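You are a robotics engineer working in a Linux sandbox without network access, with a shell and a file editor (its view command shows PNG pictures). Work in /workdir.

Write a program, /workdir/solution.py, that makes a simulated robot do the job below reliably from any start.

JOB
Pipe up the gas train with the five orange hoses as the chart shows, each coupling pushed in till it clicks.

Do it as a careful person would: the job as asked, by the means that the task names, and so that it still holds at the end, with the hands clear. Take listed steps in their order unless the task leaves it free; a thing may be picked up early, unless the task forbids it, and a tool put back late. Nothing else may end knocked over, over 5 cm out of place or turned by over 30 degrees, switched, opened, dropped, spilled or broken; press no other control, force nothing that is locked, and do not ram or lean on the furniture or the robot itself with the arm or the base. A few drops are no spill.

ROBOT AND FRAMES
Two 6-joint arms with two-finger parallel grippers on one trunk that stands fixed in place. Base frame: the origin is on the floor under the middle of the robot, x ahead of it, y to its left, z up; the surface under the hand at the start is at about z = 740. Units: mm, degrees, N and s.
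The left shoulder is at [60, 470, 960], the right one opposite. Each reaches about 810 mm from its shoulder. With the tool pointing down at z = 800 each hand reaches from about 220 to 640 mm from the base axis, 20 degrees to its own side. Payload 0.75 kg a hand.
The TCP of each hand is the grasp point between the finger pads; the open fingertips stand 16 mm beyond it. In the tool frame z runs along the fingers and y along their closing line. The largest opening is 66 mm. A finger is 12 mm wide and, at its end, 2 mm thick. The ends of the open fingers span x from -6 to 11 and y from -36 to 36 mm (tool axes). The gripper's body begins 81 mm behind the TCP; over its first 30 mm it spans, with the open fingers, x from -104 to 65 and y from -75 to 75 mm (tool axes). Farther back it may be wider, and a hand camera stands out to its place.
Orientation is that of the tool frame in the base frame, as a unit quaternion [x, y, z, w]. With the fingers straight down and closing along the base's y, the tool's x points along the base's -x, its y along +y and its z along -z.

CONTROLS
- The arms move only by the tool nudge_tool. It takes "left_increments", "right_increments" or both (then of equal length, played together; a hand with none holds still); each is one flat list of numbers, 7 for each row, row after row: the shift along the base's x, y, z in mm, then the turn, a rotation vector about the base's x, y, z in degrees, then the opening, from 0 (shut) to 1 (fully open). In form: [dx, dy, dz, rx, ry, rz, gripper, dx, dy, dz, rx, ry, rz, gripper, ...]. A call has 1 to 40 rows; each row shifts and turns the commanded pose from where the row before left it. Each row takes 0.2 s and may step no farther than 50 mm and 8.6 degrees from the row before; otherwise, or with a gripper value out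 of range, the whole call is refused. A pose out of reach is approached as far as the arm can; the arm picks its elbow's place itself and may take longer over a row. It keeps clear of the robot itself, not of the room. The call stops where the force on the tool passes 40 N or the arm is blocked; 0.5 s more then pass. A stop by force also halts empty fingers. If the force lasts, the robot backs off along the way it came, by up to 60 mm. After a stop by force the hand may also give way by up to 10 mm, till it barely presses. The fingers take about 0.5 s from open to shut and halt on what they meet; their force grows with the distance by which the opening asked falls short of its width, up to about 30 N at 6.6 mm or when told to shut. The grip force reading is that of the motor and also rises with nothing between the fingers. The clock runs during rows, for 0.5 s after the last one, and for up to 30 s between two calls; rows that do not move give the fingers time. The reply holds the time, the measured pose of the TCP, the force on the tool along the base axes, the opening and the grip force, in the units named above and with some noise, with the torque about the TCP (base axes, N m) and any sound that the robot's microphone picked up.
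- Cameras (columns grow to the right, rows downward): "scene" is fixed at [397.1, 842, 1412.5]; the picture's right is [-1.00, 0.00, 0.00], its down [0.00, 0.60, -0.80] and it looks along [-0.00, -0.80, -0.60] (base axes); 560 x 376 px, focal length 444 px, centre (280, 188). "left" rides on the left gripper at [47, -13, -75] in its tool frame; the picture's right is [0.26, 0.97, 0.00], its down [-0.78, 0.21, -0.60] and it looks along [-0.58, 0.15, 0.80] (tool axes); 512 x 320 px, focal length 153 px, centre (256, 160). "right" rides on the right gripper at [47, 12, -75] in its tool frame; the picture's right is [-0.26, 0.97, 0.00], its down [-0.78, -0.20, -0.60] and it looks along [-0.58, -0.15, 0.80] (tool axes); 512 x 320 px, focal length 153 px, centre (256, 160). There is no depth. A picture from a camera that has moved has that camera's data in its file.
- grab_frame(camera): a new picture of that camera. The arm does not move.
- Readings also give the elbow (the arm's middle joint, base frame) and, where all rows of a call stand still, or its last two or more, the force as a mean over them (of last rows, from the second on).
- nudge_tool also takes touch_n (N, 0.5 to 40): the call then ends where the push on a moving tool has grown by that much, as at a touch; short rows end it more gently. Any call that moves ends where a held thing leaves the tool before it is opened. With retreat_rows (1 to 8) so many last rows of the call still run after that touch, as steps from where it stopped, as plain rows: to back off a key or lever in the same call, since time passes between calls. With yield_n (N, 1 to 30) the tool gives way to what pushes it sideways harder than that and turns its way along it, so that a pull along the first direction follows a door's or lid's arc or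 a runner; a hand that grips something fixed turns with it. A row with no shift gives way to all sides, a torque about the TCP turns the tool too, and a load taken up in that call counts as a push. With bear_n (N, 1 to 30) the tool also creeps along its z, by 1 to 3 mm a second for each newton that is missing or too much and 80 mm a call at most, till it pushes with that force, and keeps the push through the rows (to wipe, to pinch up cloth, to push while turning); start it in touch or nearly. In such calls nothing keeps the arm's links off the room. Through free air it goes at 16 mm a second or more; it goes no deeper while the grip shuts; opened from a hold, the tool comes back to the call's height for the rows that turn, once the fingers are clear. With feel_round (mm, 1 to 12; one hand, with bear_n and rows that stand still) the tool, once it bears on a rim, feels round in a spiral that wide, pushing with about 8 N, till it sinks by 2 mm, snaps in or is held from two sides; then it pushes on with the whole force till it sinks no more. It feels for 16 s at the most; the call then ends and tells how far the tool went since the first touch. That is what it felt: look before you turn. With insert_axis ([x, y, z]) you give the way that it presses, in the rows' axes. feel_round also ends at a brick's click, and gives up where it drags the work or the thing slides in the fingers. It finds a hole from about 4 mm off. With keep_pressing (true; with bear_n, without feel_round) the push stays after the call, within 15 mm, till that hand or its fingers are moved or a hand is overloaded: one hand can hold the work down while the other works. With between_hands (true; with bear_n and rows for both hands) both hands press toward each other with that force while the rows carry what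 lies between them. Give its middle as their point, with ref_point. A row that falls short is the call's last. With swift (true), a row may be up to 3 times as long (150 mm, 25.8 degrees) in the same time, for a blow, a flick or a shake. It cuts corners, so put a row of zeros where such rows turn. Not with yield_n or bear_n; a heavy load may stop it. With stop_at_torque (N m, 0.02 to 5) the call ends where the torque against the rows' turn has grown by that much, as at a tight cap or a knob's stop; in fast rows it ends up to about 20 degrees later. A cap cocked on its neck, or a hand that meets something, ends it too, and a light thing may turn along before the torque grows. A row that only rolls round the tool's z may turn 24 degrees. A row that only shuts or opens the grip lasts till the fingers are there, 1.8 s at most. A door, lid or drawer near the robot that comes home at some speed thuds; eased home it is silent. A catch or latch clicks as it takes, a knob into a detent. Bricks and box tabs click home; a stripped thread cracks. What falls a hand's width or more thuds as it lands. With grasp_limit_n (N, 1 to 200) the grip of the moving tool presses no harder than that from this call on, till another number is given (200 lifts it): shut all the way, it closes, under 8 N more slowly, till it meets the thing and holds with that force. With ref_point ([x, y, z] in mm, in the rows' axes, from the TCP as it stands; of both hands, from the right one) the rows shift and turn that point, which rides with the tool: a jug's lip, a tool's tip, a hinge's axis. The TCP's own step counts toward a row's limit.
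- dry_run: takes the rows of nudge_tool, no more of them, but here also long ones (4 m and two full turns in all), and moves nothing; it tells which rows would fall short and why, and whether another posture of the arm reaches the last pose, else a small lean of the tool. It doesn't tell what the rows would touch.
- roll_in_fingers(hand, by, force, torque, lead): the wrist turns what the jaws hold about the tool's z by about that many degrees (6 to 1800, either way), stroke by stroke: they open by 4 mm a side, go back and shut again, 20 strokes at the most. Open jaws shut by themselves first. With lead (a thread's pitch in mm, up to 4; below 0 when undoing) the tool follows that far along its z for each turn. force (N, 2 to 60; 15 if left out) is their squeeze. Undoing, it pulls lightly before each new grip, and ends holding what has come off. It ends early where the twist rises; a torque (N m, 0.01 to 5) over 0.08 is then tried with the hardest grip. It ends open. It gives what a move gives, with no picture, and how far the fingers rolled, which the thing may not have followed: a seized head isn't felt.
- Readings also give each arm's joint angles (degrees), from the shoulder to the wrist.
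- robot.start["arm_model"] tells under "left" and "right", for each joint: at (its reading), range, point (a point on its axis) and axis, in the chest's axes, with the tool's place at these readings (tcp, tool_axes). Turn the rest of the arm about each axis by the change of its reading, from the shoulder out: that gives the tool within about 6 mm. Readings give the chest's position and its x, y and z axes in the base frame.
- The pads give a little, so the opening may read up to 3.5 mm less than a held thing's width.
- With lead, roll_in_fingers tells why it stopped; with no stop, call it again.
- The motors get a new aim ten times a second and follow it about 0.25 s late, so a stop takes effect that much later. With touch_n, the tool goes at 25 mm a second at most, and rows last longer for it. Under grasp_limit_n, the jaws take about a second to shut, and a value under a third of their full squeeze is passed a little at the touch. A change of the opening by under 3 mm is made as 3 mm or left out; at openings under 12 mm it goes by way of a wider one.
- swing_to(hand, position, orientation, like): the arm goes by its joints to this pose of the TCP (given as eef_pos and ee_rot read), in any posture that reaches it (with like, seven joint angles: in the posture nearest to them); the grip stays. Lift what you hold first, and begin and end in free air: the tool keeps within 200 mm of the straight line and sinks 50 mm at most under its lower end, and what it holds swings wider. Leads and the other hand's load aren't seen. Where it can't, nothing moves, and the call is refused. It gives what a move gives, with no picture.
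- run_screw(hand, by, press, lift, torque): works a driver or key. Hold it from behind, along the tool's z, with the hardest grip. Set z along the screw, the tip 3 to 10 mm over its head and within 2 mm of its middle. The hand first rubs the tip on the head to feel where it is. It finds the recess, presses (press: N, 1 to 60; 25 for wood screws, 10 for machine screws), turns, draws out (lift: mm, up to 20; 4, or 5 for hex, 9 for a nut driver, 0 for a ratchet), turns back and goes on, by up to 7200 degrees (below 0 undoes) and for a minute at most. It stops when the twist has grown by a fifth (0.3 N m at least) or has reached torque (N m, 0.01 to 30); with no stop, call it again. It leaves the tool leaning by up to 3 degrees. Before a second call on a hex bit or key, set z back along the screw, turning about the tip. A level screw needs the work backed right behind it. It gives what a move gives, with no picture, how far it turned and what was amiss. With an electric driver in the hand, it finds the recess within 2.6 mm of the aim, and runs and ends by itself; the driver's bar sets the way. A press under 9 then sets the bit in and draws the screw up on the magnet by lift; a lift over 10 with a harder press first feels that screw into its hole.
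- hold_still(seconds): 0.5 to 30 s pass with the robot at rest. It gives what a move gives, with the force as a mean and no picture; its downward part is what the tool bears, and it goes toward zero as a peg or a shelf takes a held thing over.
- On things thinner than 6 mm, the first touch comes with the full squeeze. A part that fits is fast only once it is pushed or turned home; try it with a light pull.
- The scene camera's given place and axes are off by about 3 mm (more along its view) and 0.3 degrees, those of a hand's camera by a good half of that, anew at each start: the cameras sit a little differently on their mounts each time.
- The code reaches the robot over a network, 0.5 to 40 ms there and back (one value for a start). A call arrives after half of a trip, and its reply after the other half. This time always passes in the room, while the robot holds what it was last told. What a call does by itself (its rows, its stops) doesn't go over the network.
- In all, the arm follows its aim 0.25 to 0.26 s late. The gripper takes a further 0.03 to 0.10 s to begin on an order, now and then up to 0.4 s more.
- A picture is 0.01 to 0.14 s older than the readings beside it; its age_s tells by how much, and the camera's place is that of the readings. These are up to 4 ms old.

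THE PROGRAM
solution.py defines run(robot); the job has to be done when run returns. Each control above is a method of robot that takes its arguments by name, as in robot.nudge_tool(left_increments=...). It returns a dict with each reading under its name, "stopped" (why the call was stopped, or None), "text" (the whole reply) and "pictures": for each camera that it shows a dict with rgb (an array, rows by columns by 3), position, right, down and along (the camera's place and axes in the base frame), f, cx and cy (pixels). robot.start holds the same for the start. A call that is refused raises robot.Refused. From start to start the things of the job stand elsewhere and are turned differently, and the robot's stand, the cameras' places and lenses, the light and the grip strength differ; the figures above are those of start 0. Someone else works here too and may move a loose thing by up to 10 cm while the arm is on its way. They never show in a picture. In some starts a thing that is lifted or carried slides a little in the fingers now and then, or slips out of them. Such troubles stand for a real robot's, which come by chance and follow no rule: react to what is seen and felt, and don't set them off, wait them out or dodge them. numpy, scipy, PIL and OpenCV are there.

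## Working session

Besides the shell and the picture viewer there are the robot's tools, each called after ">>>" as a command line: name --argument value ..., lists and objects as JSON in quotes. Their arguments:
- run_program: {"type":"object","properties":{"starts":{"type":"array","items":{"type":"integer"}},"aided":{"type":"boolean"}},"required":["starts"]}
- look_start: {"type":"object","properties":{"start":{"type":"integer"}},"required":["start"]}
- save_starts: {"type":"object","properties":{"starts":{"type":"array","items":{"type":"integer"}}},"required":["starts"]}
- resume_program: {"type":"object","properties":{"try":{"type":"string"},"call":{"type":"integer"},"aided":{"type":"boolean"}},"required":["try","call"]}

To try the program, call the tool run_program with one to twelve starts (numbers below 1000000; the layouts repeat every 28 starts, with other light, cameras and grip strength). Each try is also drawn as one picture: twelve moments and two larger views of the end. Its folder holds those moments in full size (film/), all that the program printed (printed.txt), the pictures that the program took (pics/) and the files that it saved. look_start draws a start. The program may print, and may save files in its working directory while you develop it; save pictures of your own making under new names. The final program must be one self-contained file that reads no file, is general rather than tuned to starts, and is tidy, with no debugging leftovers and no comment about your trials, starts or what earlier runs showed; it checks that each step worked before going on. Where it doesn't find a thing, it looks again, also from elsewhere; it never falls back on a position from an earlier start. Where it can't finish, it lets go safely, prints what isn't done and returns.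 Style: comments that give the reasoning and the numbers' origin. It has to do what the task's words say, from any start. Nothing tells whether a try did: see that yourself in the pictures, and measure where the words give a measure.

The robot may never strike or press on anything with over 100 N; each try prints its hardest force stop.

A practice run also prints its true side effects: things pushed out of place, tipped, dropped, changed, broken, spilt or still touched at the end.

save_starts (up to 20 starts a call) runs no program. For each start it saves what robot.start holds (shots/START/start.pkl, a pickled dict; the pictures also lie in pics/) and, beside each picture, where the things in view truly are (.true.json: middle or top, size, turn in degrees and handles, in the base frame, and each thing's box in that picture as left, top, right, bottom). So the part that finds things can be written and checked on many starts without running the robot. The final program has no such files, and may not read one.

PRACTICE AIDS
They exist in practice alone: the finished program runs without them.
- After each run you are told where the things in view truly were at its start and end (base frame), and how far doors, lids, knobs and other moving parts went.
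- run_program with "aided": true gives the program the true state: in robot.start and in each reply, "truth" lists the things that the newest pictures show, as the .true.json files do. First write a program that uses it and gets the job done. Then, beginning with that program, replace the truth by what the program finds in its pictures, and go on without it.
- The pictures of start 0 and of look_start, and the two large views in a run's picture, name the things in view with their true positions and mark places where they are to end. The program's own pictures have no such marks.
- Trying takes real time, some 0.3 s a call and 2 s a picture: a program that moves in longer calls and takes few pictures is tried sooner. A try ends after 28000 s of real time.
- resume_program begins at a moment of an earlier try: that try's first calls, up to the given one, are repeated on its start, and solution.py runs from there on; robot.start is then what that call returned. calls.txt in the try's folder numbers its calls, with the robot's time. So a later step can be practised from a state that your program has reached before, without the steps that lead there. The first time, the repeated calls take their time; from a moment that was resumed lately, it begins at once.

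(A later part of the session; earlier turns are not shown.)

>>> run_program --starts '[66965,56006,59986,64975,75934,76943,50008,53007,57996,62985,69964,72935]'

```text
start 66965: the program ran to its end; ended at 759 s after 544 calls; force stops 0; side effects: none; picture: runs/037_start66965/film.png
truly, at the start (base frame, mm): gas hose middle [231.0, 246.0, 744.0]; hose coupling middle [221.0, 427.0, 747.0], turned 3.0 degrees; hose coupling middle [237.0, 65.0, 747.0], turned -177.0 degrees; gas hose middle [265.0, -69.0, 744.0]; hose coupling middle [277.0, 113.0, 747.0], turned -4.0 degrees; hose coupling middle [251.0, -250.0, 747.0], turned 176.0 degrees; gas hose middle [347.0, 230.0, 744.0]; hose coupling middle [362.0, 410.0, 747.0], turned -5.0 degrees; hose coupling middle [329.0, 49.0, 747.0], turned 175.0 degrees; gas hose middle [347.0, 4.0, 744.0]; hose coupling middle [369.0, 184.0, 747.0], turned -8.0 degrees; hose coupling middle [321.0, -175.0, 747.0], turned 172.0 degrees; gas hose middle [418.0, 219.0, 744.0]; hose coupling middle [449.0, 398.0, 747.0], turned -10.0 degrees; hose coupling middle [384.0, 40.0, 747.0], turned 170.0 degrees; hose chart middle [715.0, 119.0, 913.0], turned -85.0 degrees
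truly, at the end (base frame, mm): gas hose middle [501.0, 173.0, 968.0]; hose coupling middle [505.0, 255.0, 877.0], turned 81.0 degrees; hose coupling middle [504.0, 96.0, 877.0], turned -26.0 degrees; gas hose middle [504.0, -185.0, 971.0]; hose coupling middle [505.0, -249.0, 877.0], turned 48.0 degrees; hose coupling middle [504.0, -113.0, 877.0], turned 78.0 degrees; gas hose middle [504.0, 115.0, 965.0]; hose coupling middle [505.0, 210.0, 877.0], turned 49.0 degrees; hose coupling middle [505.0, 25.0, 877.0], turned 41.0 degrees; gas hose middle [497.0, -114.0, 964.0]; hose coupling middle [505.0, -20.0, 877.0], turned 49.0 degrees; hose coupling middle [504.0, -205.0, 877.0], turned 53.0 degrees; gas hose middle [511.0, 245.0, 960.0]; hose coupling middle [505.0, 347.0, 877.0], turned 138.0 degrees; hose coupling middle [505.0, 140.0, 877.0], turned 129.0 degrees; yellow tray middle [350.0, -505.0, 757.0], turned -90.0 degrees

start 56006: the program ran to its end; ended at 813 s after 579 calls; force stops 0; side effects: none; picture: runs/037_start56006/film.png
truly, at the start (base frame, mm): gas hose middle [294.0, 294.0, 744.0]; hose coupling middle [351.0, 466.0, 747.0], turned -19.0 degrees; hose coupling middle [235.0, 122.0, 747.0], turned 161.0 degrees; gas hose middle [338.0, 31.0, 744.0]; hose coupling middle [372.0, 209.0, 747.0], turned -15.0 degrees; hose coupling middle [320.0, -149.0, 747.0], turned 177.0 degrees; gas hose middle [320.0, 127.0, 744.0]; hose coupling middle [343.0, 308.0, 747.0], turned -10.0 degrees; hose coupling middle [304.0, -54.0, 747.0], turned 176.0 degrees; gas hose middle [368.0, -63.0, 744.0]; hose coupling middle [361.0, 119.0, 747.0], turned -2.0 degrees; hose coupling middle [396.0, -242.0, 747.0], turned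 -166.0 degrees; gas hose middle [426.0, 77.0, 744.0]; hose coupling middle [385.0, 254.0, 747.0], turned 16.0 degrees; hose coupling middle [450.0, -103.0, 747.0], turned -174.0 degrees; hose chart middle [665.0, 141.0, 913.0], turned -94.0 degrees
truly, at the end (base frame, mm): gas hose middle [503.0, -184.0, 971.0]; hose coupling middle [505.0, -112.0, 877.0], turned 61.0 degrees; hose coupling middle [505.0, -250.0, 877.0], turned 62.0 degrees; gas hose middle [510.0, 120.0, 964.0]; hose coupling middle [505.0, 211.0, 877.0], turned 123.0 degrees; hose coupling middle [505.0, 25.0, 877.0], turned 129.0 degrees; gas hose middle [506.0, 245.0, 960.0]; hose coupling middle [504.0, 348.0, 877.0], turned 128.0 degrees; hose coupling middle [505.0, 140.0, 877.0], turned 130.0 degrees; gas hose middle [507.0, -111.0, 965.0]; hose coupling middle [505.0, -19.0, 877.0], turned 120.0 degrees; hose coupling middle [505.0, -205.0, 877.0], turned 138.0 degrees; gas hose middle [502.0, 173.0, 969.0]; hose coupling middle [505.0, 255.0, 877.0], turned 51.0 degrees; hose coupling middle [504.0, 96.0, 878.0], turned 70.0 degrees; yellow tray middle [350.0, -505.0, 757.0], turned -90.0 degrees

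start 59986: the program ran to its end; ended at 1029 s after 720 calls; force stops 4, the hardest at 56 N; side effects: none; picture: runs/037_start59986/film.png
truly, at the start (base frame, mm): gas hose middle [251.0, 101.0, 744.0]; hose coupling middle [278.0, 281.0, 747.0], turned -9.0 degrees; hose coupling middle [221.0, -78.0, 747.0], turned 171.0 degrees; gas hose middle [374.0, 5.0, 745.0]; hose coupling middle [356.0, 186.0, 747.0], turned 4.0 degrees; hose coupling middle [397.0, -175.0, 751.0], turned -171.0 degrees; gas hose middle [411.0, 30.0, 751.0]; hose coupling middle [438.0, 209.0, 748.0], turned -14.0 degrees; hose coupling middle [372.0, -146.0, 748.0], turned 176.0 degrees; gas hose middle [387.0, -135.0, 747.0]; hose coupling middle [429.0, 41.0, 748.0], turned -16.0 degrees; hose coupling middle [339.0, -310.0, 747.0], turned 163.0 degrees; gas hose middle [408.0, 73.0, 746.0]; hose coupling middle [391.0, 252.0, 748.0], turned 9.0 degrees; hose coupling middle [407.0, -108.0, 748.0], turned -179.0 degrees; hose chart middle [678.0, -73.0, 913.0], turned -99.0 degrees
truly, at the end (base frame, mm): gas hose middle [512.0, 122.0, 968.0]; hose coupling middle [506.0, 205.0, 877.0], turned 53.0 degrees; hose coupling middle [505.0, 46.0, 877.0], turned 9.0 degrees; gas hose middle [508.0, -165.0, 965.0]; hose coupling middle [505.0, -70.0, 877.0], turned 50.0 degrees; hose coupling middle [504.0, -255.0, 877.0], turned 50.0 degrees; gas hose middle [500.0, 156.0, 928.0]; hose coupling middle [523.0, 37.0, 867.0], turned 163.0 degrees; hose coupling middle [504.0, 161.0, 877.0], turned 170.0 degrees; gas hose middle [504.0, -229.0, 971.0]; hose coupling middle [505.0, -162.0, 877.0], turned 150.0 degrees; hose coupling middle [505.0, -300.0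, 877.0], turned 130.0 degrees; gas hose middle [505.0, 178.0, 930.0]; hose coupling middle [506.0, 89.0, 877.0], turned 49.0 degrees; hose coupling middle [504.0, 298.0, 880.0], turned 122.0 degrees; yellow tray middle [350.0, -555.0, 757.0], turned -90.0 degrees
Looking again: no loose coupling is seen within reach
Looking again: the coupling is not where it was
Looking again: the hose's loose end is not seen within reach
Letting go here: the arm was stopped on its way
Looking again: the hose's loose end is not seen within reach
Letting go here: the arm was stopped on its way
Letting go here: the arm was stopped on its way
Letting go here: the arm was stopped on its way
Letting go here: the arm was stopped on its way
Looking again: the hose's loose end is not seen within reach
Not done: DRYER IN

start 64975: the program ran to its end; ended at 1059 s after 750 calls; force stops 0; side effects: none; picture: runs/037_start64975/film.png
truly, at the start (base frame, mm): gas hose middle [316.0, 297.0, 744.0]; hose coupling middle [351.0, 475.0, 747.0], turned -12.0 degrees; hose coupling middle [277.0, 119.0, 747.0], turned 168.0 degrees; gas hose middle [327.0, -68.0, 744.0]; hose coupling middle [319.0, 113.0, 747.0], turned 2.0 degrees; hose coupling middle [332.0, -250.0, 747.0], turned -178.0 degrees; gas hose middle [388.0, 243.0, 744.0]; hose coupling middle [400.0, 424.0, 747.0], turned -4.0 degrees; hose coupling middle [373.0, 62.0, 747.0], turned 176.0 degrees; gas hose middle [460.0, 63.0, 747.0]; hose coupling middle [463.0, 245.0, 748.0], turned 0.0 degrees; hose coupling middle [449.0, -118.0, 747.0], turned 176.0 degrees; gas hose middle [473.0, 183.0, 744.0]; hose coupling middle [501.0, 362.0, 747.0], turned -9.0 degrees; hose coupling middle [443.0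, 3.0, 747.0], turned 171.0 degrees
truly, at the end (base frame, mm): gas hose middle [564.0, 170.0, 968.0]; hose coupling middle [555.0, 255.0, 878.0], turned 53.0 degrees; hose coupling middle [555.0, 95.0, 877.0], turned 12.0 degrees; gas hose middle [547.0, -175.0, 970.0]; hose coupling middle [555.0, -249.0, 877.0], turned 112.0 degrees; hose coupling middle [556.0, -113.0, 877.0], turned 164.0 degrees; gas hose middle [550.0, -114.0, 965.0]; hose coupling middle [555.0, -19.0, 877.0], turned 35.0 degrees; hose coupling middle [554.0, -206.0, 878.0], turned 21.0 degrees; gas hose middle [562.0, 117.0, 962.0]; hose coupling middle [556.0, 210.0, 877.0], turned -145.0 degrees; hose coupling middle [555.0, 25.0, 877.0], turned -2.0 degrees; gas hose middle [554.0, 244.0, 960.0]; hose coupling middle [555.0, 347.0, 877.0], turned -169.0 degrees; hose coupling middle [555.0, 140.0, 877.0], turned 71.0 degrees; yellow tray middle [400.0, -505.0, 757.0], turned -90.0 degrees
Looking again: the coupling is not where it was
Looking again: no loose coupling is seen within reach
Looking again: the coupling is not where it was
Looking again: no loose coupling is seen within reach
Looking again: the hose's loose end is not seen within reach
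Looking again: the hose's loose end is not seen within reach
Looking again: the hose's loose end is not seen within reach
Looking again: the hose's loose end is not seen within reach
Looking again: the hose's loose end is not seen within reach

start 75934: the program ran to its end; ended at 904 s after 625 calls; force stops 0; side effects: none; picture: runs/037_start75934/film.png
truly, at the start (base frame, mm): gas hose middle [267.0, 59.0, 744.0]; hose coupling middle [259.0, 240.0, 747.0], turned 2.0 degrees; hose coupling middle [272.0, -123.0, 747.0], turned -178.0 degrees; gas hose middle [329.0, -123.0, 744.0]; hose coupling middle [311.0, 58.0, 747.0], turned 5.0 degrees; hose coupling middle [344.0, -304.0, 747.0], turned -175.0 degrees; gas hose middle [559.0, 29.0, 825.0]; hose coupling middle [429.0, -29.0, 758.0], turned -86.0 degrees; gas hose middle [440.0, -51.0, 769.0]; hose coupling middle [447.0, 126.0, 750.0], turned -29.0 degrees; hose coupling middle [434.0, -230.0, 749.0], turned -166.0 degrees; gas hose middle [430.0, -54.0, 765.0]; hose coupling middle [497.0, 112.0, 749.0], turned -46.0 degrees; hose coupling middle [377.0, -226.0, 748.0], turned 179.0 degrees
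truly, at the end (base frame, mm): gas hose middle [559.0, 19.0, 964.0]; hose coupling middle [555.0, 111.0, 877.0], turned 85.0 degrees; hose coupling middle [555.0, -76.0, 877.0], turned 141.0 degrees; gas hose middle [553.0, 72.0, 968.0]; hose coupling middle [555.0, 154.0, 877.0], turned 45.0 degrees; hose coupling middle [555.0, -5.0, 877.0], turned 79.0 degrees; gas hose middle [553.0, 144.0, 961.0]; hose coupling middle [555.0, 40.0, 877.0], turned -108.0 degrees; hose coupling middle [554.0, 247.0, 877.0], turned 9.0 degrees; gas hose middle [558.0, -278.0, 970.0]; hose coupling middle [554.0, -212.0, 877.0], turned 97.0 degrees; hose coupling middle [555.0, -350.0, 877.0], turned -162.0 degrees; gas hose middle [544.0, -208.0, 963.0]; hose coupling middle [555.0, -306.0, 877.0], turned 52.0 degrees; hose coupling middle [555.0, -120.0, 877.0], turned -175.0 degrees; sealing ring middle [335.0, 520.0, 746.0], turned -90.0 degrees

start 76943: the program ran to its end; ended at 775 s after 544 calls; force stops 0; side effects: none; picture: runs/037_start76943/film.png
truly, at the start (base frame, mm): gas hose middle [297.0, 24.0, 744.0]; hose coupling middle [295.0, 206.0, 747.0], turned 0.0 degrees; hose coupling middle [296.0, -157.0, 747.0], turned -180.0 degrees; gas hose middle [336.0, -225.0, 747.0]; hose coupling middle [307.0, -46.0, 748.0], turned 12.0 degrees; hose coupling middle [346.0, -405.0, 747.0], turned -179.0 degrees; gas hose middle [354.0, -71.0, 744.0]; hose coupling middle [410.0, 102.0, 747.0], turned -18.0 degrees; hose coupling middle [295.0, -243.0, 747.0], turned 162.0 degrees; gas hose middle [488.0, -192.0, 744.0]; hose coupling middle [488.0, -10.0, 747.0], turned -1.0 degrees; hose coupling middle [484.0, -373.0, 747.0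], turned 179.0 degrees; gas hose middle [457.0, 0.0, 744.0]; hose coupling middle [440.0, 181.0, 747.0], turned 5.0 degrees; hose coupling middle [470.0, -181.0, 747.0], turned -175.0 degrees
truly, at the end (base frame, mm): gas hose middle [554.0, 71.0, 968.0]; hose coupling middle [555.0, 155.0, 877.0], turned 51.0 degrees; hose coupling middle [555.0, -5.0, 877.0], turned 67.0 degrees; gas hose middle [555.0, -285.0, 971.0]; hose coupling middle [555.0, -213.0, 877.0], turned 50.0 degrees; hose coupling middle [554.0, -350.0, 878.0], turned 41.0 degrees; gas hose middle [543.0, -205.0, 962.0]; hose coupling middle [555.0, -305.0, 877.0], turned 129.0 degrees; hose coupling middle [555.0, -120.0, 877.0], turned 123.0 degrees; gas hose middle [552.0, 145.0, 961.0]; hose coupling middle [554.0, 248.0, 877.0], turned 128.0 degrees; hose coupling middle [555.0, 40.0, 878.0], turned 138.0 degrees; gas hose middle [557.0, 15.0, 965.0]; hose coupling middle [555.0, 110.0, 877.0], turned 51.0 degrees; hose coupling middle [555.0, -75.0, 877.0], turned 60.0 degrees; sealing ring middle [335.0, 520.0, 746.0], turned -90.0 degrees

start 50008: the program ran to its end; ended at 748 s after 539 calls; force stops 0; side effects: none; picture: runs/037_start50008/film.png
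truly, at the start (base frame, mm): gas hose middle [286.0, 160.0, 744.0]; hose coupling middle [273.0, 341.0, 747.0], turned 3.0 degrees; hose coupling middle [295.0, -21.0, 747.0], turned -177.0 degrees; gas hose middle [381.0, 18.0, 744.0]; hose coupling middle [412.0, 197.0, 747.0], turned -10.0 degrees; hose coupling middle [343.0, -160.0, 747.0], turned 168.0 degrees; gas hose middle [490.0, 121.0, 744.0]; hose coupling middle [487.0, 301.0, 747.0], turned 5.0 degrees; hose coupling middle [464.0, -58.0, 747.0], turned 169.0 degrees; gas hose middle [433.0, -101.0, 744.0]; hose coupling middle [444.0, 81.0, 747.0], turned -5.0 degrees; hose coupling middle [427.0, -282.0, 747.0], turned 180.0 degrees; gas hose middle [465.0, 189.0, 745.0]; hose coupling middle [440.0, 369.0, 747.0], turned 6.0 degrees; hose coupling middle [493.0, 10.0, 748.0], turned -169.0 degrees
truly, at the end (base frame, mm): gas hose middle [557.0, 172.0, 968.0]; hose coupling middle [555.0, 255.0, 877.0], turned 41.0 degrees; hose coupling middle [555.0, 95.0, 877.0], turned 66.0 degrees; gas hose middle [547.0, -173.0, 969.0]; hose coupling middle [555.0, -249.0, 877.0], turned 102.0 degrees; hose coupling middle [555.0, -113.0, 877.0], turned 133.0 degrees; gas hose middle [552.0, 242.0, 961.0]; hose coupling middle [555.0, 347.0, 877.0], turned 22.0 degrees; hose coupling middle [554.0, 140.0, 877.0], turned 57.0 degrees; gas hose middle [558.0, 119.0, 965.0]; hose coupling middle [555.0, 210.0, 877.0], turned 120.0 degrees; hose coupling middle [555.0, 25.0, 877.0], turned 162.0 degrees; gas hose middle [551.0, -115.0, 964.0]; hose coupling middle [555.0, -20.0, 877.0], turned 72.0 degrees; hose coupling middle [554.0, -206.0, 877.0], turned 55.0 degrees; yellow tray middle [400.0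, -505.0, 757.0], turned -90.0 degrees

start 53007: the program ran to its end; ended at 807 s after 588 calls; force stops 0; side effects: none; picture: runs/037_start53007/film.png
truly, at the start (base frame, mm): gas hose middle [239.0, 52.0, 744.0]; hose coupling middle [260.0, 233.0, 747.0], turned -7.0 degrees; hose coupling middle [214.0, -128.0, 747.0], turned 173.0 degrees; gas hose middle [272.0, -241.0, 744.0]; hose coupling middle [259.0, -59.0, 747.0], turned 4.0 degrees; hose coupling middle [282.0, -422.0, 747.0], turned -176.0 degrees; gas hose middle [401.0, -81.0, 744.0]; hose coupling middle [378.0, 99.0, 747.0], turned 7.0 degrees; hose coupling middle [421.0, -262.0, 747.0], turned -173.0 degrees; gas hose middle [375.0, -183.0, 744.0]; hose coupling middle [375.0, -1.0, 747.0], turned 0.0 degrees; hose coupling middle [372.0, -364.0, 747.0], turned 180.0 degrees; gas hose middle [324.0, -30.0, 744.0]; hose coupling middle [337.0, 151.0, 747.0], turned -4.0 degrees; hose coupling middle [309.0, -211.0, 747.0], turned 176.0 degrees
truly, at the end (base frame, mm): gas hose middle [504.0, 22.0, 968.0]; hose coupling middle [505.0, 104.0, 877.0], turned 80.0 degrees; hose coupling middle [505.0, -55.0, 877.0], turned 1.0 degrees; gas hose middle [492.0, -321.0, 968.0]; hose coupling middle [504.0, -399.0, 877.0], turned 116.0 degrees; hose coupling middle [506.0, -263.0, 877.0], turned 137.0 degrees; gas hose middle [506.0, -35.0, 964.0]; hose coupling middle [505.0, 61.0, 877.0], turned 50.0 degrees; hose coupling middle [505.0, -126.0, 877.0], turned 61.0 degrees; gas hose middle [494.0, -255.0, 962.0]; hose coupling middle [505.0, -355.0, 877.0], turned 105.0 degrees; hose coupling middle [506.0, -170.0, 877.0], turned 125.0 degrees; gas hose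 middle [511.0, 95.0, 960.0]; hose coupling middle [505.0, 197.0, 877.0], turned 130.0 degrees; hose coupling middle [505.0, -10.0, 877.0], turned 130.0 degrees; sealing ring middle [285.0, 470.0, 746.0], turned -90.0 degrees

start 57996: the program ran to its end; ended at 909 s after 627 calls; force stops 0; side effects: none; picture: runs/037_start57996/film.png
truly, at the start (base frame, mm): gas hose middle [320.0, -60.0, 744.0]; hose coupling middle [334.0, 121.0, 747.0], turned -4.0 degrees; hose coupling middle [302.0, -241.0, 747.0], turned 174.0 degrees; gas hose middle [385.0, -101.0, 748.0]; hose coupling middle [481.0, 52.0, 755.0], turned -36.0 degrees; hose coupling middle [311.0, -265.0, 747.0], turned 164.0 degrees; gas hose middle [490.0, -9.0, 755.0]; hose coupling middle [363.0, 120.0, 747.0], turned 43.0 degrees; hose coupling middle [617.0, -136.0, 751.0], turned -134.0 degrees; gas hose middle [359.0, -203.0, 748.0]; hose coupling middle [273.0, -44.0, 748.0], turned 30.0 degrees; hose coupling middle [434.0, -368.0, 747.0], turned -156.0 degrees; gas hose middle [462.0, 79.0, 744.0]; hose coupling middle [483.0, 260.0, 747.0], turned -7.0 degrees; hose coupling middle [439.0, -101.0, 747.0], turned 173.0 degrees; hose chart middle [780.0, 22.0, 913.0], turned -82.0 degrees
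truly, at the end (base frame, mm): gas hose middle [546.0, -249.0, 958.0]; hose coupling middle [555.0, -355.0, 877.0], turned 92.0 degrees; hose coupling middle [556.0, -170.0, 877.0], turned 103.0 degrees; gas hose middle [617.0, -51.0, 751.0]; hose coupling middle [477.0, 59.0, 749.0], turned 50.0 degrees; hose coupling middle [712.0, -200.0, 747.0], turned -164.0 degrees; gas hose middle [560.0, 21.0, 968.0]; hose coupling middle [555.0, 105.0, 877.0], turned 51.0 degrees; hose coupling middle [555.0, -55.0, 877.0], turned 64.0 degrees; gas hose middle [544.0, -330.0, 969.0]; hose coupling middle [554.0, -263.0, 877.0], turned -27.0 degrees; hose coupling middle [555.0, -400.0, 877.0], turned -89.0 degrees; gas hose middle [555.0, 95.0, 960.0]; hose coupling middle [554.0, 198.0, 877.0], turned 129.0 degrees; sealing ring middle [335.0, 470.0, 746.0], turned -90.0 degrees; reactor lid middle [505.0, 455.0, 760.0], turned -90.0 degrees
Looking again: no loose coupling is seen within reach
Looking again: no loose coupling is seen within reach
Looking again: the coupling is not where it was
Looking again: no loose coupling is seen within reach
Looking again: no loose coupling is seen within reach
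Looking again: no loose coupling is seen within reach
Looking again: no loose coupling is seen within reach
Looking again: no loose coupling is seen within reach
Not done: WASHER OUT
Not done: DRYER IN

start 62985: the program ran to its end; ended at 795 s after 555 calls; force stops 0; side effects: none; picture: runs/037_start62985/film.png
truly, at the start (base frame, mm): gas hose middle [316.0, 229.0, 744.0]; hose coupling middle [346.0, 408.0, 747.0], turned -10.0 degrees; hose coupling middle [283.0, 50.0, 747.0], turned 170.0 degrees; gas hose middle [395.0, -6.0, 747.0]; hose coupling middle [332.0, 164.0, 747.0], turned 14.0 degrees; hose coupling middle [481.0, -165.0, 747.0], turned -144.0 degrees; gas hose middle [397.0, 175.0, 745.0]; hose coupling middle [417.0, 355.0, 747.0], turned -4.0 degrees; hose coupling middle [360.0, -2.0, 748.0], turned 167.0 degrees; gas hose middle [426.0, -45.0, 753.0]; hose coupling middle [477.0, 129.0, 749.0], turned -33.0 degrees; hose coupling middle [385.0, -221.0, 747.0], turned 172.0 degrees; gas hose middle [478.0, 246.0, 744.0]; hose coupling middle [501.0, 426.0, 747.0], turned -8.0 degrees; hose coupling middle [452.0, 67.0, 747.0], turned 172.0 degrees; hose chart middle [741.0, 95.0, 913.0], turned -98.0 degrees
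truly, at the end (base frame, mm): gas hose middle [556.0, 172.0, 968.0]; hose coupling middle [555.0, 255.0, 877.0], turned 52.0 degrees; hose coupling middle [555.0, 96.0, 877.0], turned 7.0 degrees; gas hose middle [550.0, -115.0, 963.0]; hose coupling middle [555.0, -20.0, 877.0], turned 112.0 degrees; hose coupling middle [554.0, -206.0, 877.0], turned -36.0 degrees; gas hose middle [551.0, 117.0, 965.0]; hose coupling middle [555.0, 211.0, 877.0], turned 11.0 degrees; hose coupling middle [554.0, 25.0, 877.0], turned 82.0 degrees; gas hose middle [543.0, -166.0, 964.0]; hose coupling middle [555.0, -249.0, 877.0], turned 43.0 degrees; hose coupling middle [555.0, -113.0, 877.0], turned 164.0 degrees; gas hose middle [548.0, 250.0, 956.0]; hose coupling middle [555.0, 140.0, 877.0], turned 53.0 degrees; hose coupling middle [555.0, 347.0, 877.0], turned 148.0 degrees; yellow tray middle [400.0, -505.0, 757.0], turned -90.0 degrees

start 69964: the program ran to its end; ended at 1217 s after 845 calls; force stops 0; side effects: none; picture: runs/037_start69964/film.png
truly, at the start (base frame, mm): gas hose middle [296.0, 197.0, 744.0]; hose coupling middle [303.0, 378.0, 747.0], turned -2.0 degrees; hose coupling middle [287.0, 16.0, 747.0], turned 178.0 degrees; gas hose middle [350.0, -87.0, 750.0]; hose coupling middle [275.0, 79.0, 752.0], turned 25.0 degrees; hose coupling middle [421.0, -254.0, 748.0], turned -157.0 degrees; gas hose middle [486.0, 29.0, 744.0]; hose coupling middle [475.0, 210.0, 747.0], turned 3.0 degrees; hose coupling middle [493.0, -152.0, 747.0], turned -178.0 degrees; gas hose middle [382.0, -152.0, 744.0]; hose coupling middle [393.0, 29.0, 747.0], turned -2.0 degrees; hose coupling middle [363.0, -333.0, 747.0], turned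 175.0 degrees; gas hose middle [348.0, 52.0, 744.0]; hose coupling middle [408.0, 224.0, 747.0], turned -18.0 degrees; hose coupling middle [286.0, -118.0, 747.0], turned 163.0 degrees; hose chart middle [745.0, 37.0, 913.0], turned -86.0 degrees
truly, at the end (base frame, mm): gas hose middle [553.0, 198.0, 960.0]; hose coupling middle [555.0, 297.0, 877.0], turned 138.0 degrees; gas hose middle [552.0, -164.0, 964.0]; hose coupling middle [555.0, -69.0, 877.0], turned -20.0 degrees; hose coupling middle [555.0, -256.0, 877.0], turned 108.0 degrees; gas hose middle [555.0, 79.0, 908.0]; hose coupling middle [522.0, 171.0, 785.0], turned 94.0 degrees; hose coupling middle [555.0, -26.0, 877.0], turned 69.0 degrees; gas hose middle [558.0, -229.0, 971.0]; hose coupling middle [555.0, -162.0, 877.0], turned 160.0 degrees; hose coupling middle [555.0, -300.0, 877.0], turned 129.0 degrees; gas hose middle [548.0, 127.0, 968.0]; hose coupling middle [555.0, 205.0, 877.0], turned 161.0 degrees; hose coupling middle [554.0, 46.0, 877.0], turned 127.0 degrees; sealing ring middle [335.0, 571.0, 746.0], turned -90.0 degrees; yellow tray middle [400.0, -555.0, 757.0], turned -90.0 degrees
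Looking again: the coupling does not stand in its socket
Looking again: the fingers have only the nut's edge
Looking again: the hose's loose end is not seen within reach
Looking again: the hose's loose end is not seen within reach
Looking again: the hose's loose end is not seen within reach
Looking again: the hose's loose end is not seen within reach
Looking again: the hose's loose end is not seen within reach
Looking again: the hose's loose end is not seen within reach
Looking again: the hose's loose end is not seen within reach
Looking again: the hose's loose end is not seen within reach
Not done: WASHER OUT

start 72935: the program ran to its end; ended at 1072 s after 722 calls; force stops 0; side effects: none; picture: runs/037_start72935/film.png
truly, at the start (base frame, mm): gas hose middle [336.0, 231.0, 744.0]; hose coupling middle [370.0, 409.0, 747.0], turned -11.0 degrees; hose coupling middle [290.0, 55.0, 747.0], turned 164.0 degrees; gas hose middle [426.0, -79.0, 744.0]; hose coupling middle [493.0, 89.0, 747.0], turned -25.0 degrees; hose coupling middle [366.0, -251.0, 747.0], turned 162.0 degrees; gas hose middle [321.0, 146.0, 747.0]; hose coupling middle [341.0, 327.0, 747.0], turned -7.0 degrees; hose coupling middle [299.0, -34.0, 747.0], turned 174.0 degrees; gas hose middle [450.0, -44.0, 748.0]; hose coupling middle [409.0, 133.0, 747.0], turned 14.0 degrees; hose coupling middle [486.0, -223.0, 747.0], turned -169.0 degrees; gas hose middle [396.0, 101.0, 744.0]; hose coupling middle [427.0, 280.0, 747.0], turned -13.0 degrees; hose coupling middle [372.0, -79.0, 747.0], turned 173.0 degrees; hose chart middle [710.0, -11.0, 913.0], turned -95.0 degrees
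truly, at the end (base frame, mm): gas hose middle [547.0, -114.0, 963.0]; hose coupling middle [555.0, -19.0, 877.0], turned 57.0 degrees; hose coupling middle [554.0, -206.0, 877.0], turned -18.0 degrees; gas hose middle [543.0, -171.0, 968.0]; hose coupling middle [555.0, -249.0, 877.0], turned 103.0 degrees; hose coupling middle [556.0, -113.0, 877.0], turned 133.0 degrees; gas hose middle [543.0, 245.0, 959.0]; hose coupling middle [555.0, 347.0, 877.0], turned -108.0 degrees; hose coupling middle [554.0, 140.0, 877.0], turned -171.0 degrees; gas hose middle [548.0, 168.0, 966.0]; hose coupling middle [556.0, 96.0, 877.0], turned 23.0 degrees; hose coupling middle [555.0, 254.0, 877.0], turned 129.0 degrees; gas hose middle [556.0, 119.0, 965.0]; hose coupling middle [555.0, 210.0, 877.0], turned 125.0 degrees; hose coupling middle [555.0, 25.0, 877.0], turned 129.0 degrees; yellow tray middle [400.0, -505.0, 757.0], turned -90.0 degrees
```

View /workdir/runs/037_start59986/film.png

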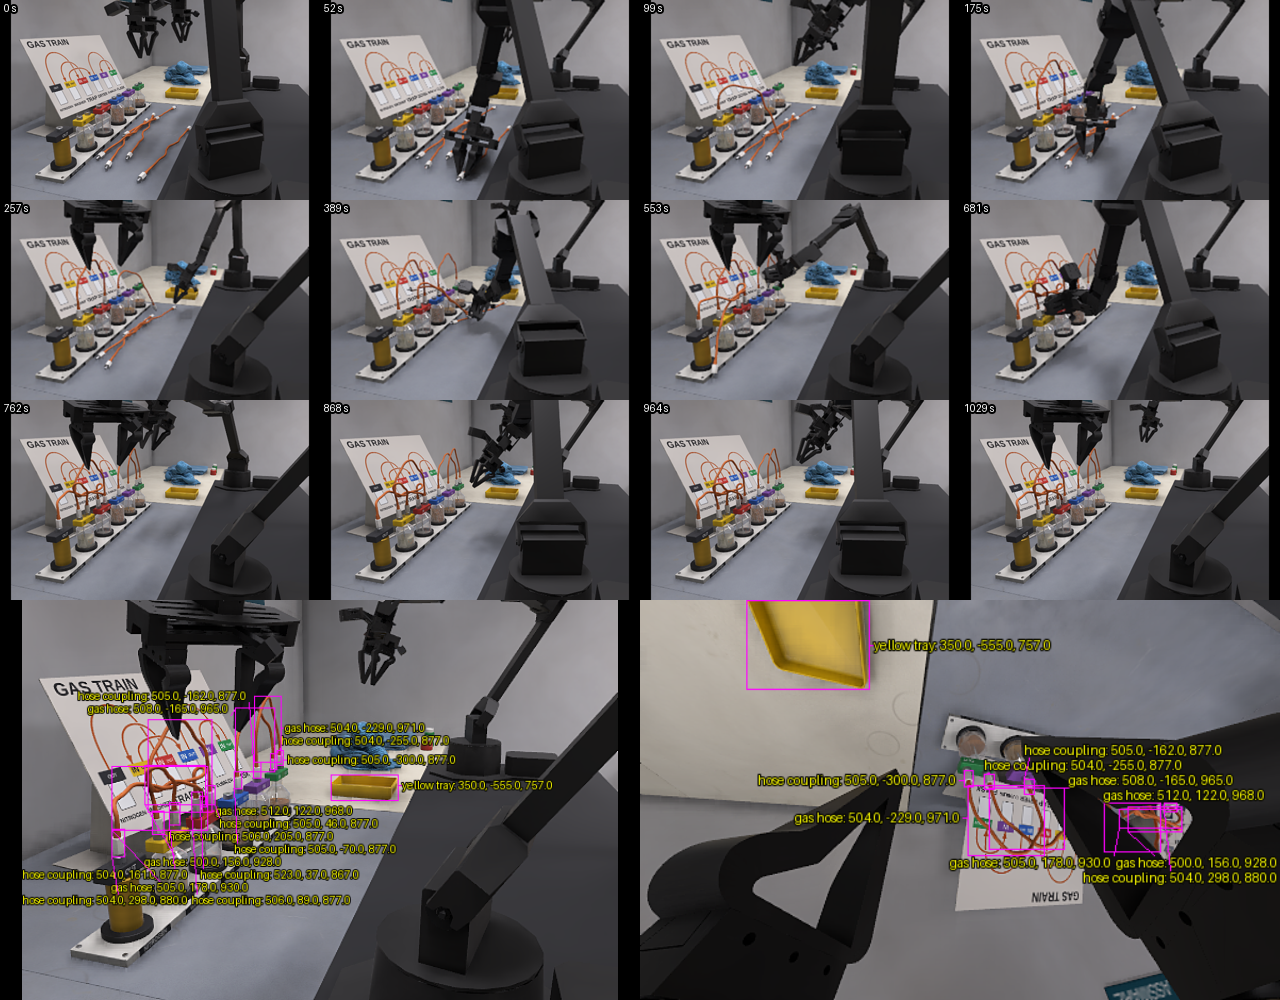

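```bash
cd /workdir && wc -l src/*.py && cat mk.sh final.sh && ls dev tmp | head -120 && ls runs/037_start59986 runs/037_start59986/pics | head -30
```

```text
   148 src/a_kin.py
   392 src/b_see.py
   410 src/c_find.py
   179 src/d_arm.py
   335 src/e_plan.py
   127 src/f_job.py
   312 src/g_plug.py
   195 src/h_job.py
  2098 total
#!/bin/bash
# usage: mk.sh [experiment]   -> dev build
cat src/*.py $1 dev/tap.py > solution.py; python -m py_compile solution.py && rm -rf __pycache__
#!/bin/bash
# the finished program: the sources without their development lines
cat src/*.py | grep -v '#D$' > ${1:-solution.py}; python -m py_compile ${1:-solution.py} && rm -rf __pycache__ tmp/__pycache__
dev:
base.py
e10.py
e2.py
e20.py
e3.py
e30.py
e31.py
e4.py
e5.py
e6.py
e7.py
e8.py
e9.py
f_job_old.py
tap.py
vis0.py

tmp:
a.png
b.png
b1.png
b2.png
c.png
cal.py
cal2.py
calls.py
camerr.py
cmd.py
cmd2.py
cs0.pkl
cs1.pkl
det.py
ds.pkl
e.py
e1.py
ed.py
ed2.py
f027.py
f028.py
f029.py
f_013_start0.png
f_013_start13.png
f_013_start22.png
f_013_start8.png
fcmp.py
final.py
fing.py
fits.pkl
fits.py
frun.py
g.sh
geo.py
h.py
held.pkl
hf.py
hl.py
kal.py
kal2.py
lead.py
lead2.py
lib.py
lib2.py
lint.py
mkds.py
mkheld.py
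mkst.py
mksv.py
model.py
mont.py
o.txt
o0
o1
o1.txt
o2.txt
p1.py
p2.py
p3.py
p4.py
p5.py
pics.py
pl.py
q0.pkl
q1.pkl
r0.pkl
r1.pkl
racks.pkl
rc.py
replay.py
rp
s0.pkl
s1.pkl
st.pkl
st2.py
stiff.py
sv.pkl
t1.py
t10.py
t11.py
t12.py
t13.py
t14.py
t15.py
t16.py
t17.py
t18.py
t19.py
t2.py
t20.py
t21.py
t22.py
t23.py
t24.py
t25.py
t26.py
t27.py
t28.py
t29.py
t3.py
t30.py
runs/037_start59986:
calls.txt
film
film.png
pics
printed.txt
solution.py

runs/037_start59986/pics:
000_left.json
000_left.png
000_right.json
000_right.png
000_scene.json
000_scene.png
002_left.json
002_left.png
004_right.json
004_right.png
005_scene.json
005_scene.png
008_left.json
008_left.png
011_left.json
011_left.png
013_left.json
013_left.png
017_right.json
017_right.png
020_right.json
```

```bash
cd /workdir && cat src/a_kin.py src/d_arm.py
```

```text
"""Pipe up the gas train: five hoses, ten push-in couplings.

The hand cameras find the rack, and every picture of it calibrates the soft arms. Then, hose by
hose: a loose coupling is taken by its nut, steered over its socket by sight, set in by feel and
pushed till it clicks and stands flush; the hose is followed to its other end, which is plugged
in alike. After any mishap the program looks again and goes on from what it sees.

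Units are mm, N and radians (degrees where a name or a call says so). "World" is the base frame
as pinned to the rack by the hand cameras; "read" poses are those that the motors report. Scores
run from 0 to 1. Costs only rank choices: 1 is a slight drawback, 10 a reason to find another way.
"""
from contextlib import suppress
from typing import NamedTuple

import cv2
import numpy as np
from scipy.optimize import linear_sum_assignment
from scipy.spatial.transform import Rotation

UP = np.array([0., 0., 1.])
DEG = np.pi / 180
norm = np.linalg.norm


def unit(v):
    return v / np.maximum(norm(v, axis=-1, keepdims=True), 1e-9)


def turn(rotvec):
    """The rotation matrix of a rotation vector."""
    return Rotation.from_rotvec(rotvec).as_matrix()


def turn_of(matrix):
    """The rotation vector of a rotation matrix."""
    return Rotation.from_matrix(matrix).as_rotvec()


def heading(azimuth):
    return np.array([np.cos(azimuth), np.sin(azimuth), 0.])


def azimuth_of(v):
    return np.arctan2(v[1], v[0])


def wrapped(angle):
    return (angle + np.pi) % (2 * np.pi) - np.pi


def level(v):
    """The direction of v as seen from above."""
    return unit(v * [1, 1, 0])


def about(axis, angle):
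    """Rotation matrices about the y (1) or z (2) axis, for any array of angles."""
    i, j = (axis + 1) % 3, (axis + 2) % 3
    m = np.zeros(np.shape(angle) + (3, 3))
    m[..., axis, axis] = 1
    m[..., i, i] = m[..., j, j] = np.cos(angle)
    m[..., j, i] = np.sin(angle)
    m[..., i, j] = -m[..., j, i]
    return m


def pointing(azimuth, pitch):
    """Tool axes with the fingers raised by pitch from straight down, toward the azimuth."""
    return about(2, azimuth) @ about(1, np.pi - pitch)


# ---------------------------------------------------------------- kinematics

# Link lengths and joint ranges (less a margin) as robot.start["arm_model"] gives them.
SHOULDER = {"left": np.array([60., 470., 960.]), "right": np.array([60., -470., 960.])}
OUTWARD = {"left": 1, "right": -1}
UPPER_ARM, CRANK, FOREARM, HAND = np.hypot(60, 300), np.arctan2(60, 300), 300., 199.8
JOINT_LOW = np.array([-170, -100, 6, -170, -100, -170]) * DEG
JOINT_HIGH = np.array([170, 66, 172, 170, 120, 170]) * DEG
JOINT_SIGN = {"left": np.array([-1, 1, 1, -1, 1, -1]), "right": np.ones(6)}
LEVER = np.array([500., 500., 400., 130., 200., 40.])  # mm at the TCP for a radian of each joint


def chain(side, q):
    """Elbow, wrist, TCP, tool axes and the six joint axes, for joint angles of shape (..., 6)."""
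    q = np.moveaxis(np.asarray(q), -1, 0)
    waist = about(2, q[0])
    elbow = SHOULDER[side] + (waist @ about(1, q[1] + CRANK))[..., 2] * UPPER_ARM
    fore = waist @ about(1, q[1] + q[2])
    wrist = elbow + fore[..., 2] * FOREARM
    rolled = fore @ about(2, q[3])
    tool = rolled @ about(1, q[4]) @ about(2, q[5])
    axes = [waist[..., 2], waist[..., 1], waist[..., 1], fore[..., 2], rolled[..., 1], tool[..., 2]]
    return elbow, wrist, wrist + tool[..., 2] * HAND, tool, axes


def forward(side, q):
    """The TCP and the tool's axes."""
    return chain(side, q)[2:4]


def jacobian(side, q, point=None):
    """Shift of a point on the tool (the TCP if none) and the tool's turn, for each joint."""
    elbow, wrist, tcp, _, axes = chain(side, q)
    pivots = np.array([SHOULDER[side], SHOULDER[side], elbow, wrist, wrist, wrist])
    axes = np.array(axes)
    return np.c_[np.cross(axes, (tcp if point is None else point) - pivots), axes].T


def inverse(side, tcp, tool):
    """All joint solutions within range, elbow up: the wrist may be flipped either way."""
    reach = tcp - tool[:, 2] * HAND - SHOULDER[side]
    span = norm(reach)
    if not 120 < span < UPPER_ARM + FOREARM - 6:
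        return []
    waist, lean = np.arctan2(reach[1], reach[0]), np.arctan2(np.hypot(*reach[:2]), reach[2])
    upper = lean - np.arccos((UPPER_ARM**2 + span**2 - FOREARM**2) / (2 * UPPER_ARM * span))
    fore = lean + np.arccos((FOREARM**2 + span**2 - UPPER_ARM**2) / (2 * FOREARM * span))
    m = (about(2, waist) @ about(1, fore)).T @ tool
    found = [np.array([waist, upper - CRANK, fore - upper + CRANK, np.arctan2(s * m[1, 2], s * m[0, 2]),
                       s * np.arccos(np.clip(m[2, 2], -1, 1)), np.arctan2(s * m[2, 1], -s * m[2, 0])])
             for s in (1, -1)]
    return [q for q in found if (q > JOINT_LOW).all() and (q < JOINT_HIGH).all()]


def follow(side, q, goal, tool, stiffness=8., point=np.zeros(3)):
    """Joint angles near q that bring a point of the tool to the goal, with these tool axes.
    Damped, so that a straight wrist does not spin for a small turn. The position counts most, and
    the other joints make up for one that is at the end of its range."""
    start, weight, free = q, np.array([1, 1, 1, 60, 60, 60.]), np.ones(6)
    for _ in range(4):
        tcp, axes = forward(side, q)
        miss = np.r_[goal - tcp - axes @ point, turn_of(tool @ axes.T)] * weight
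        jac = jacobian(side, q, tcp + axes @ point) * weight[:, None] * free
        pull = jac.T @ miss + stiffness**2 * (start - q) * free
        q = q + np.linalg.solve(jac.T @ jac + stiffness**2 * np.eye(6), pull)
        free, q = (JOINT_LOW < q) & (q < JOINT_HIGH), np.clip(q, JOINT_LOW, JOINT_HIGH)
    return q


def line(side, q, goal, tool=None, point=np.zeros(3)):
    """A joint path from q on which a point of the tool goes straight to the goal."""
    tcp, axes = forward(side, q)
    start, spin = tcp + axes @ point, np.zeros(3) if tool is None else turn_of(tool @ axes.T)
    count, path = int(max(norm(goal - start) / 15, norm(spin) / (5 * DEG))) + 1, [q]
    for share in np.arange(1, count + 1) / count:
        path.append(follow(side, path[-1], start + share * (goal - start), turn(share * spin) @ axes, point=point))
    return np.array(path[1:])


# ---------------------------------------------------------------- arm control

# The joints' servo stiffness in N m per radian, from pressing on a fixed thing.
STIFFNESS = np.array([100., 150., 160., 25., 60., 10.])
# How far an aim has to lead a joint: against the load (per N m), and against friction, which
# has a fixed part and one that grows with the load. Fitted to the readings of free moves.
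SAG = np.array([0, .145, .15, 1., .5, 0]) * DEG
FRICTION = np.array([.2, .05, 0, .17, .15, .25]) * DEG
LOAD_FRICTION = np.array([0, .09, .11, 0, 0, 0]) * DEG
OPENING = 66.
RESISTED = 20.  # a force reading above this is more than the joints' friction (15 N or so)
STRAIGHT = 8 * DEG  # with the wrist straighter than this, the robot may lose track of rows


def loads(side, q):
    """The torque of the arm's weight on each joint in N m, taking the links as four point masses."""
    elbow, wrist, _, tool, axes = chain(side, q)
    pivots = np.array([SHOULDER[side], SHOULDER[side], elbow, wrist, wrist, wrist])
    masses = [(.8, (SHOULDER[side] + elbow) / 2, 2), (.7, (elbow + wrist) / 2, 3), (.3, wrist, 4),
              (.75, wrist + tool[:, 2] * 80, 6)]
    return sum(9.8e-3 * kg * (np.cross(UP, at - pivots) * axes).sum(1) * (np.arange(6) < joints)
               for kg, at, joints in masses)


class Arm:
    """One arm, steered in joint space. q is in true angles; read and aim are in the motors' angles."""

    def __init__(self, robot, side, calibration):
        self.robot, self.side, self.calibration, self.grip = robot, side, calibration, 1.
        self.learnt = {1: np.zeros(6), -1: np.zeros(6)}  # further lead needed, by the way a joint moves
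        self.heard, self.descending = "", np.zeros(6)
        self.take(robot.start)
        self.aim = self.read.copy()

    @property
    def q(self):
        return self.read + self.calibration.offsets(self.side)

    @property
    def clicked(self):
        return "snap" in self.heard or "click" in self.heard

    def pose(self):
        """The TCP and the tool's axes."""
        return forward(self.side, self.q)

    def at(self, point):
        """Where a point given in tool axes is."""
        tcp, tool = self.pose()
        return tcp + tool @ point

    def take(self, reply):
        """Keep a reply's readings. The pose is read more finely than the joint angles."""
        side, self.stopped = self.side, reply.get("stopped")
        q = np.array(reply[side + "_joint angles"])[[0, 1, 3, 4, 5, 6]] * DEG * JOINT_SIGN[side]
        tool = Rotation.from_quat(reply[side + "_ee_rot"]).as_matrix()
        self.read = follow(side, q, np.array(reply[side + "_eef_pos"]), tool, 30.)
        self.width, self.squeeze = reply[side + "_grip_width"], reply[side + "_finger_force"]
        self.force = np.array(reply.get(side + "_mean force", reply[side + "_ft_force"]))
        self.heard += " ".join(row for row in reply.get("text", "").splitlines() if row.startswith("heard"))

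    def swing(self, aim):
        """Go to an aim by the robot's own joint move. This also makes the commanded pose known exactly."""
        tcp, tool = forward(self.side, aim)
        like = np.insert(aim * JOINT_SIGN[self.side] / DEG, 2, 0)
        self.take(self.robot.swing_to(hand=self.side, position=tcp.tolist(), like=like.tolist(),
                                      orientation=Rotation.from_matrix(tool).as_quat().tolist()))
        self.aim = self.read.copy() if self.stopped else aim
        return not self.stopped

    def settle(self):
        """Rows are steps from the commanded pose, so once that is in doubt it has to be set anew."""
        stopped, self.aim = self.stopped, self.read.copy()
        with suppress(self.robot.Refused):  # close to the stand; the readings will do till the next time
            self.swing(self.read + self.lead(self.read, 0))
        self.stopped = stopped

    def send(self, aims, grip=None, rest=1, pace=35., lag=30., **options):
        """Play joint aims as rows of at most pace mm, then rest. False if the call was stopped or fell
        short, or if the hand ends over lag mm off: rows that the arm cannot follow end a call silently."""
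        self.grip = self.grip if grip is None else grip
        corners = np.array([self.aim, *aims])
        dense = np.vstack([corners[:1]] + [np.linspace(a, b, 3 + int(abs(b - a).max() / DEG))[1:]
                                           for a, b in zip(corners, corners[1:])])
        tcp, tool = forward(self.side, dense)
        # A row may turn the tool by 8.6 degrees; 7 leaves a margin, and no joint is asked for over 9.
        effort = np.max([norm(np.diff(tcp, axis=0), axis=1) / pace, abs(np.diff(dense, axis=0)).max(1) / (9 * DEG),
                         norm(turn_of(tool[1:] @ tool[:-1].transpose(0, 2, 1)), axis=1) / (7 * DEG)], 0)
        effort = np.r_[0, np.cumsum(effort + 1e-6)]
        marks = np.r_[np.linspace(0, effort[-1], int(effort[-1]) + 2), [effort[-1]] * rest]
        steps = np.stack([np.interp(marks, effort, joint) for joint in dense.T], 1)
        tcp, tool = forward(self.side, steps)
        rows = np.c_[np.diff(tcp, axis=0), turn_of(tool[1:] @ tool[:-1].transpose(0, 2, 1)) / DEG,
                     np.full(len(steps) - 1, self.grip)]
        for first in range(0, len(rows), 40):
            part = rows[first:first + 40]
            reply = self.robot.nudge_tool(**{self.side + "_increments": part.ravel().tolist()}, **options)
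            self.take(reply)
            self.aim = steps[first + len(part)]
            due, due_tool = forward(self.side, self.aim - self.lead(self.read, 0))
            at, at_tool = forward(self.side, self.read)
            behind = norm(due - at) + 100 * norm(turn_of(due_tool @ at_tool.T))
            if self.stopped or "now the measured" in reply["text"] or "short by" in reply["text"] or behind > lag:
                print("STOP", self.side, self.stopped, [r for r in reply["text"].splitlines() if "stop" in r or "short by" in r], due - at) #D
                self.stopped = self.stopped or norm(self.force) > RESISTED
                self.settle()
                return False
        return True

    def fingers(self, grip):
        """Open or shut, and give the fingers time."""
        return self.send([self.aim], grip, rest=3)

    def lead(self, read, way):
        """How far the aims must be ahead for joints that move in these ways (1, -1, or 0 at rest)."""
        torque = loads(self.side, read)
        return (-SAG * torque + way * (FRICTION + LOAD_FRICTION * abs(torque))
                + (1 + way) / 2 * self.learnt[1] + (1 - way) / 2 * self.learnt[-1])

    def go(self, path, learn=.6, **options):
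        """Follow a joint path, leading each joint by its lag, and learn the lags from the result."""
        kept, way, last, turned = self.aim - self.read, np.zeros(6), self.read, self.read
        aims = []
        for q in path - self.calibration.offsets(self.side):
            now = np.where(abs(q - last) * LEVER > .15, np.sign(q - last), 0)
            turned = np.where((now != 0) & (now != way), last, turned)
            way, last = np.where(now != 0, now, way), np.where(now != 0, q, last)
            aims.append(last + np.where(way != 0, self.lead(last, way), kept))
        while aims:  # by rows, but past a straight wrist by short joint moves
            bend = np.array([self.aim, *aims])[:, 4]
            straight = (np.minimum(bend[1:], bend[:-1]) < STRAIGHT) & (np.maximum(bend[1:], bend[:-1]) > -STRAIGHT)
            count = min(np.argmax(np.r_[straight != straight[0], True]), 5 if straight[0] else len(aims))
            if not (self.swing(aims[count - 1]) if straight[0] else self.send(aims[:count], **options)):
                return False
            aims = aims[count:]
        if straight[0] and not self.send([self.aim], **options):
            return False
        moved = (self.read - turned) * way * LEVER > .25
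        for s, learnt in self.learnt.items():
            learnt += learn * (way == s) * np.where(moved, last - self.read, s * .15 * DEG)
            np.clip(learnt, -.8 * DEG, .8 * DEG, out=learnt)
        return True

    def move(self, goal, tool=None, point=np.zeros(3), within=None, **options):
        """Take a point of the tool straight to the goal; with within, correct till it is that near."""
        tool, miss = self.pose()[1] if tool is None else tool, np.inf
        for _ in range(4 if within else 1):
            learnt = {way: lead.copy() for way, lead in self.learnt.items()}
            if not self.go(line(self.side, self.q, goal, tool, point), **options):
                return False
            miss, before = norm(self.at(point) - goal), miss
            if miss > max(before - .3, 3):  # something is in the way, which teaches nothing about the joints
                self.learnt = learnt
                break
            if within and miss < within:
                break
        return True

    def poise(self, goal, tool, point):
        """Bring a point to the goal from above, each joint arriving the way it turns in a descent.
        Friction then holds them all back alike, so that this repeats well and lower() goes straight."""
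        for _ in range(3):
            q, above = [follow(self.side, self.q, goal + UP * rise, tool, 3., point) for rise in (0, 4)]
            back = np.sign(above - q + .02 * DEG) * .25 * DEG  # the waist stands still, so it may go either way
            if not self.go(np.array([above + back, q]), learn=.9, pace=8.):
                return False
            if norm((self.at(point) - goal)[:2]) < .5:
                break
        self.descending = self.aim - self.read
        return True

    def lower(self, goal, tool, point, push=0., **options):
        """After poise(): aim a point at the goal, and so far past it that the soft joints push down."""
        q = follow(self.side, self.q, goal, tool, 3., point)
        torque = jacobian(self.side, q, goal)[2] * -push / 1000
        aim = q - self.calibration.offsets(self.side) + self.descending + torque / STIFFNESS
        return self.send([aim], **{"pace": 4., "rest": 2, "lag": np.inf, **options})
```

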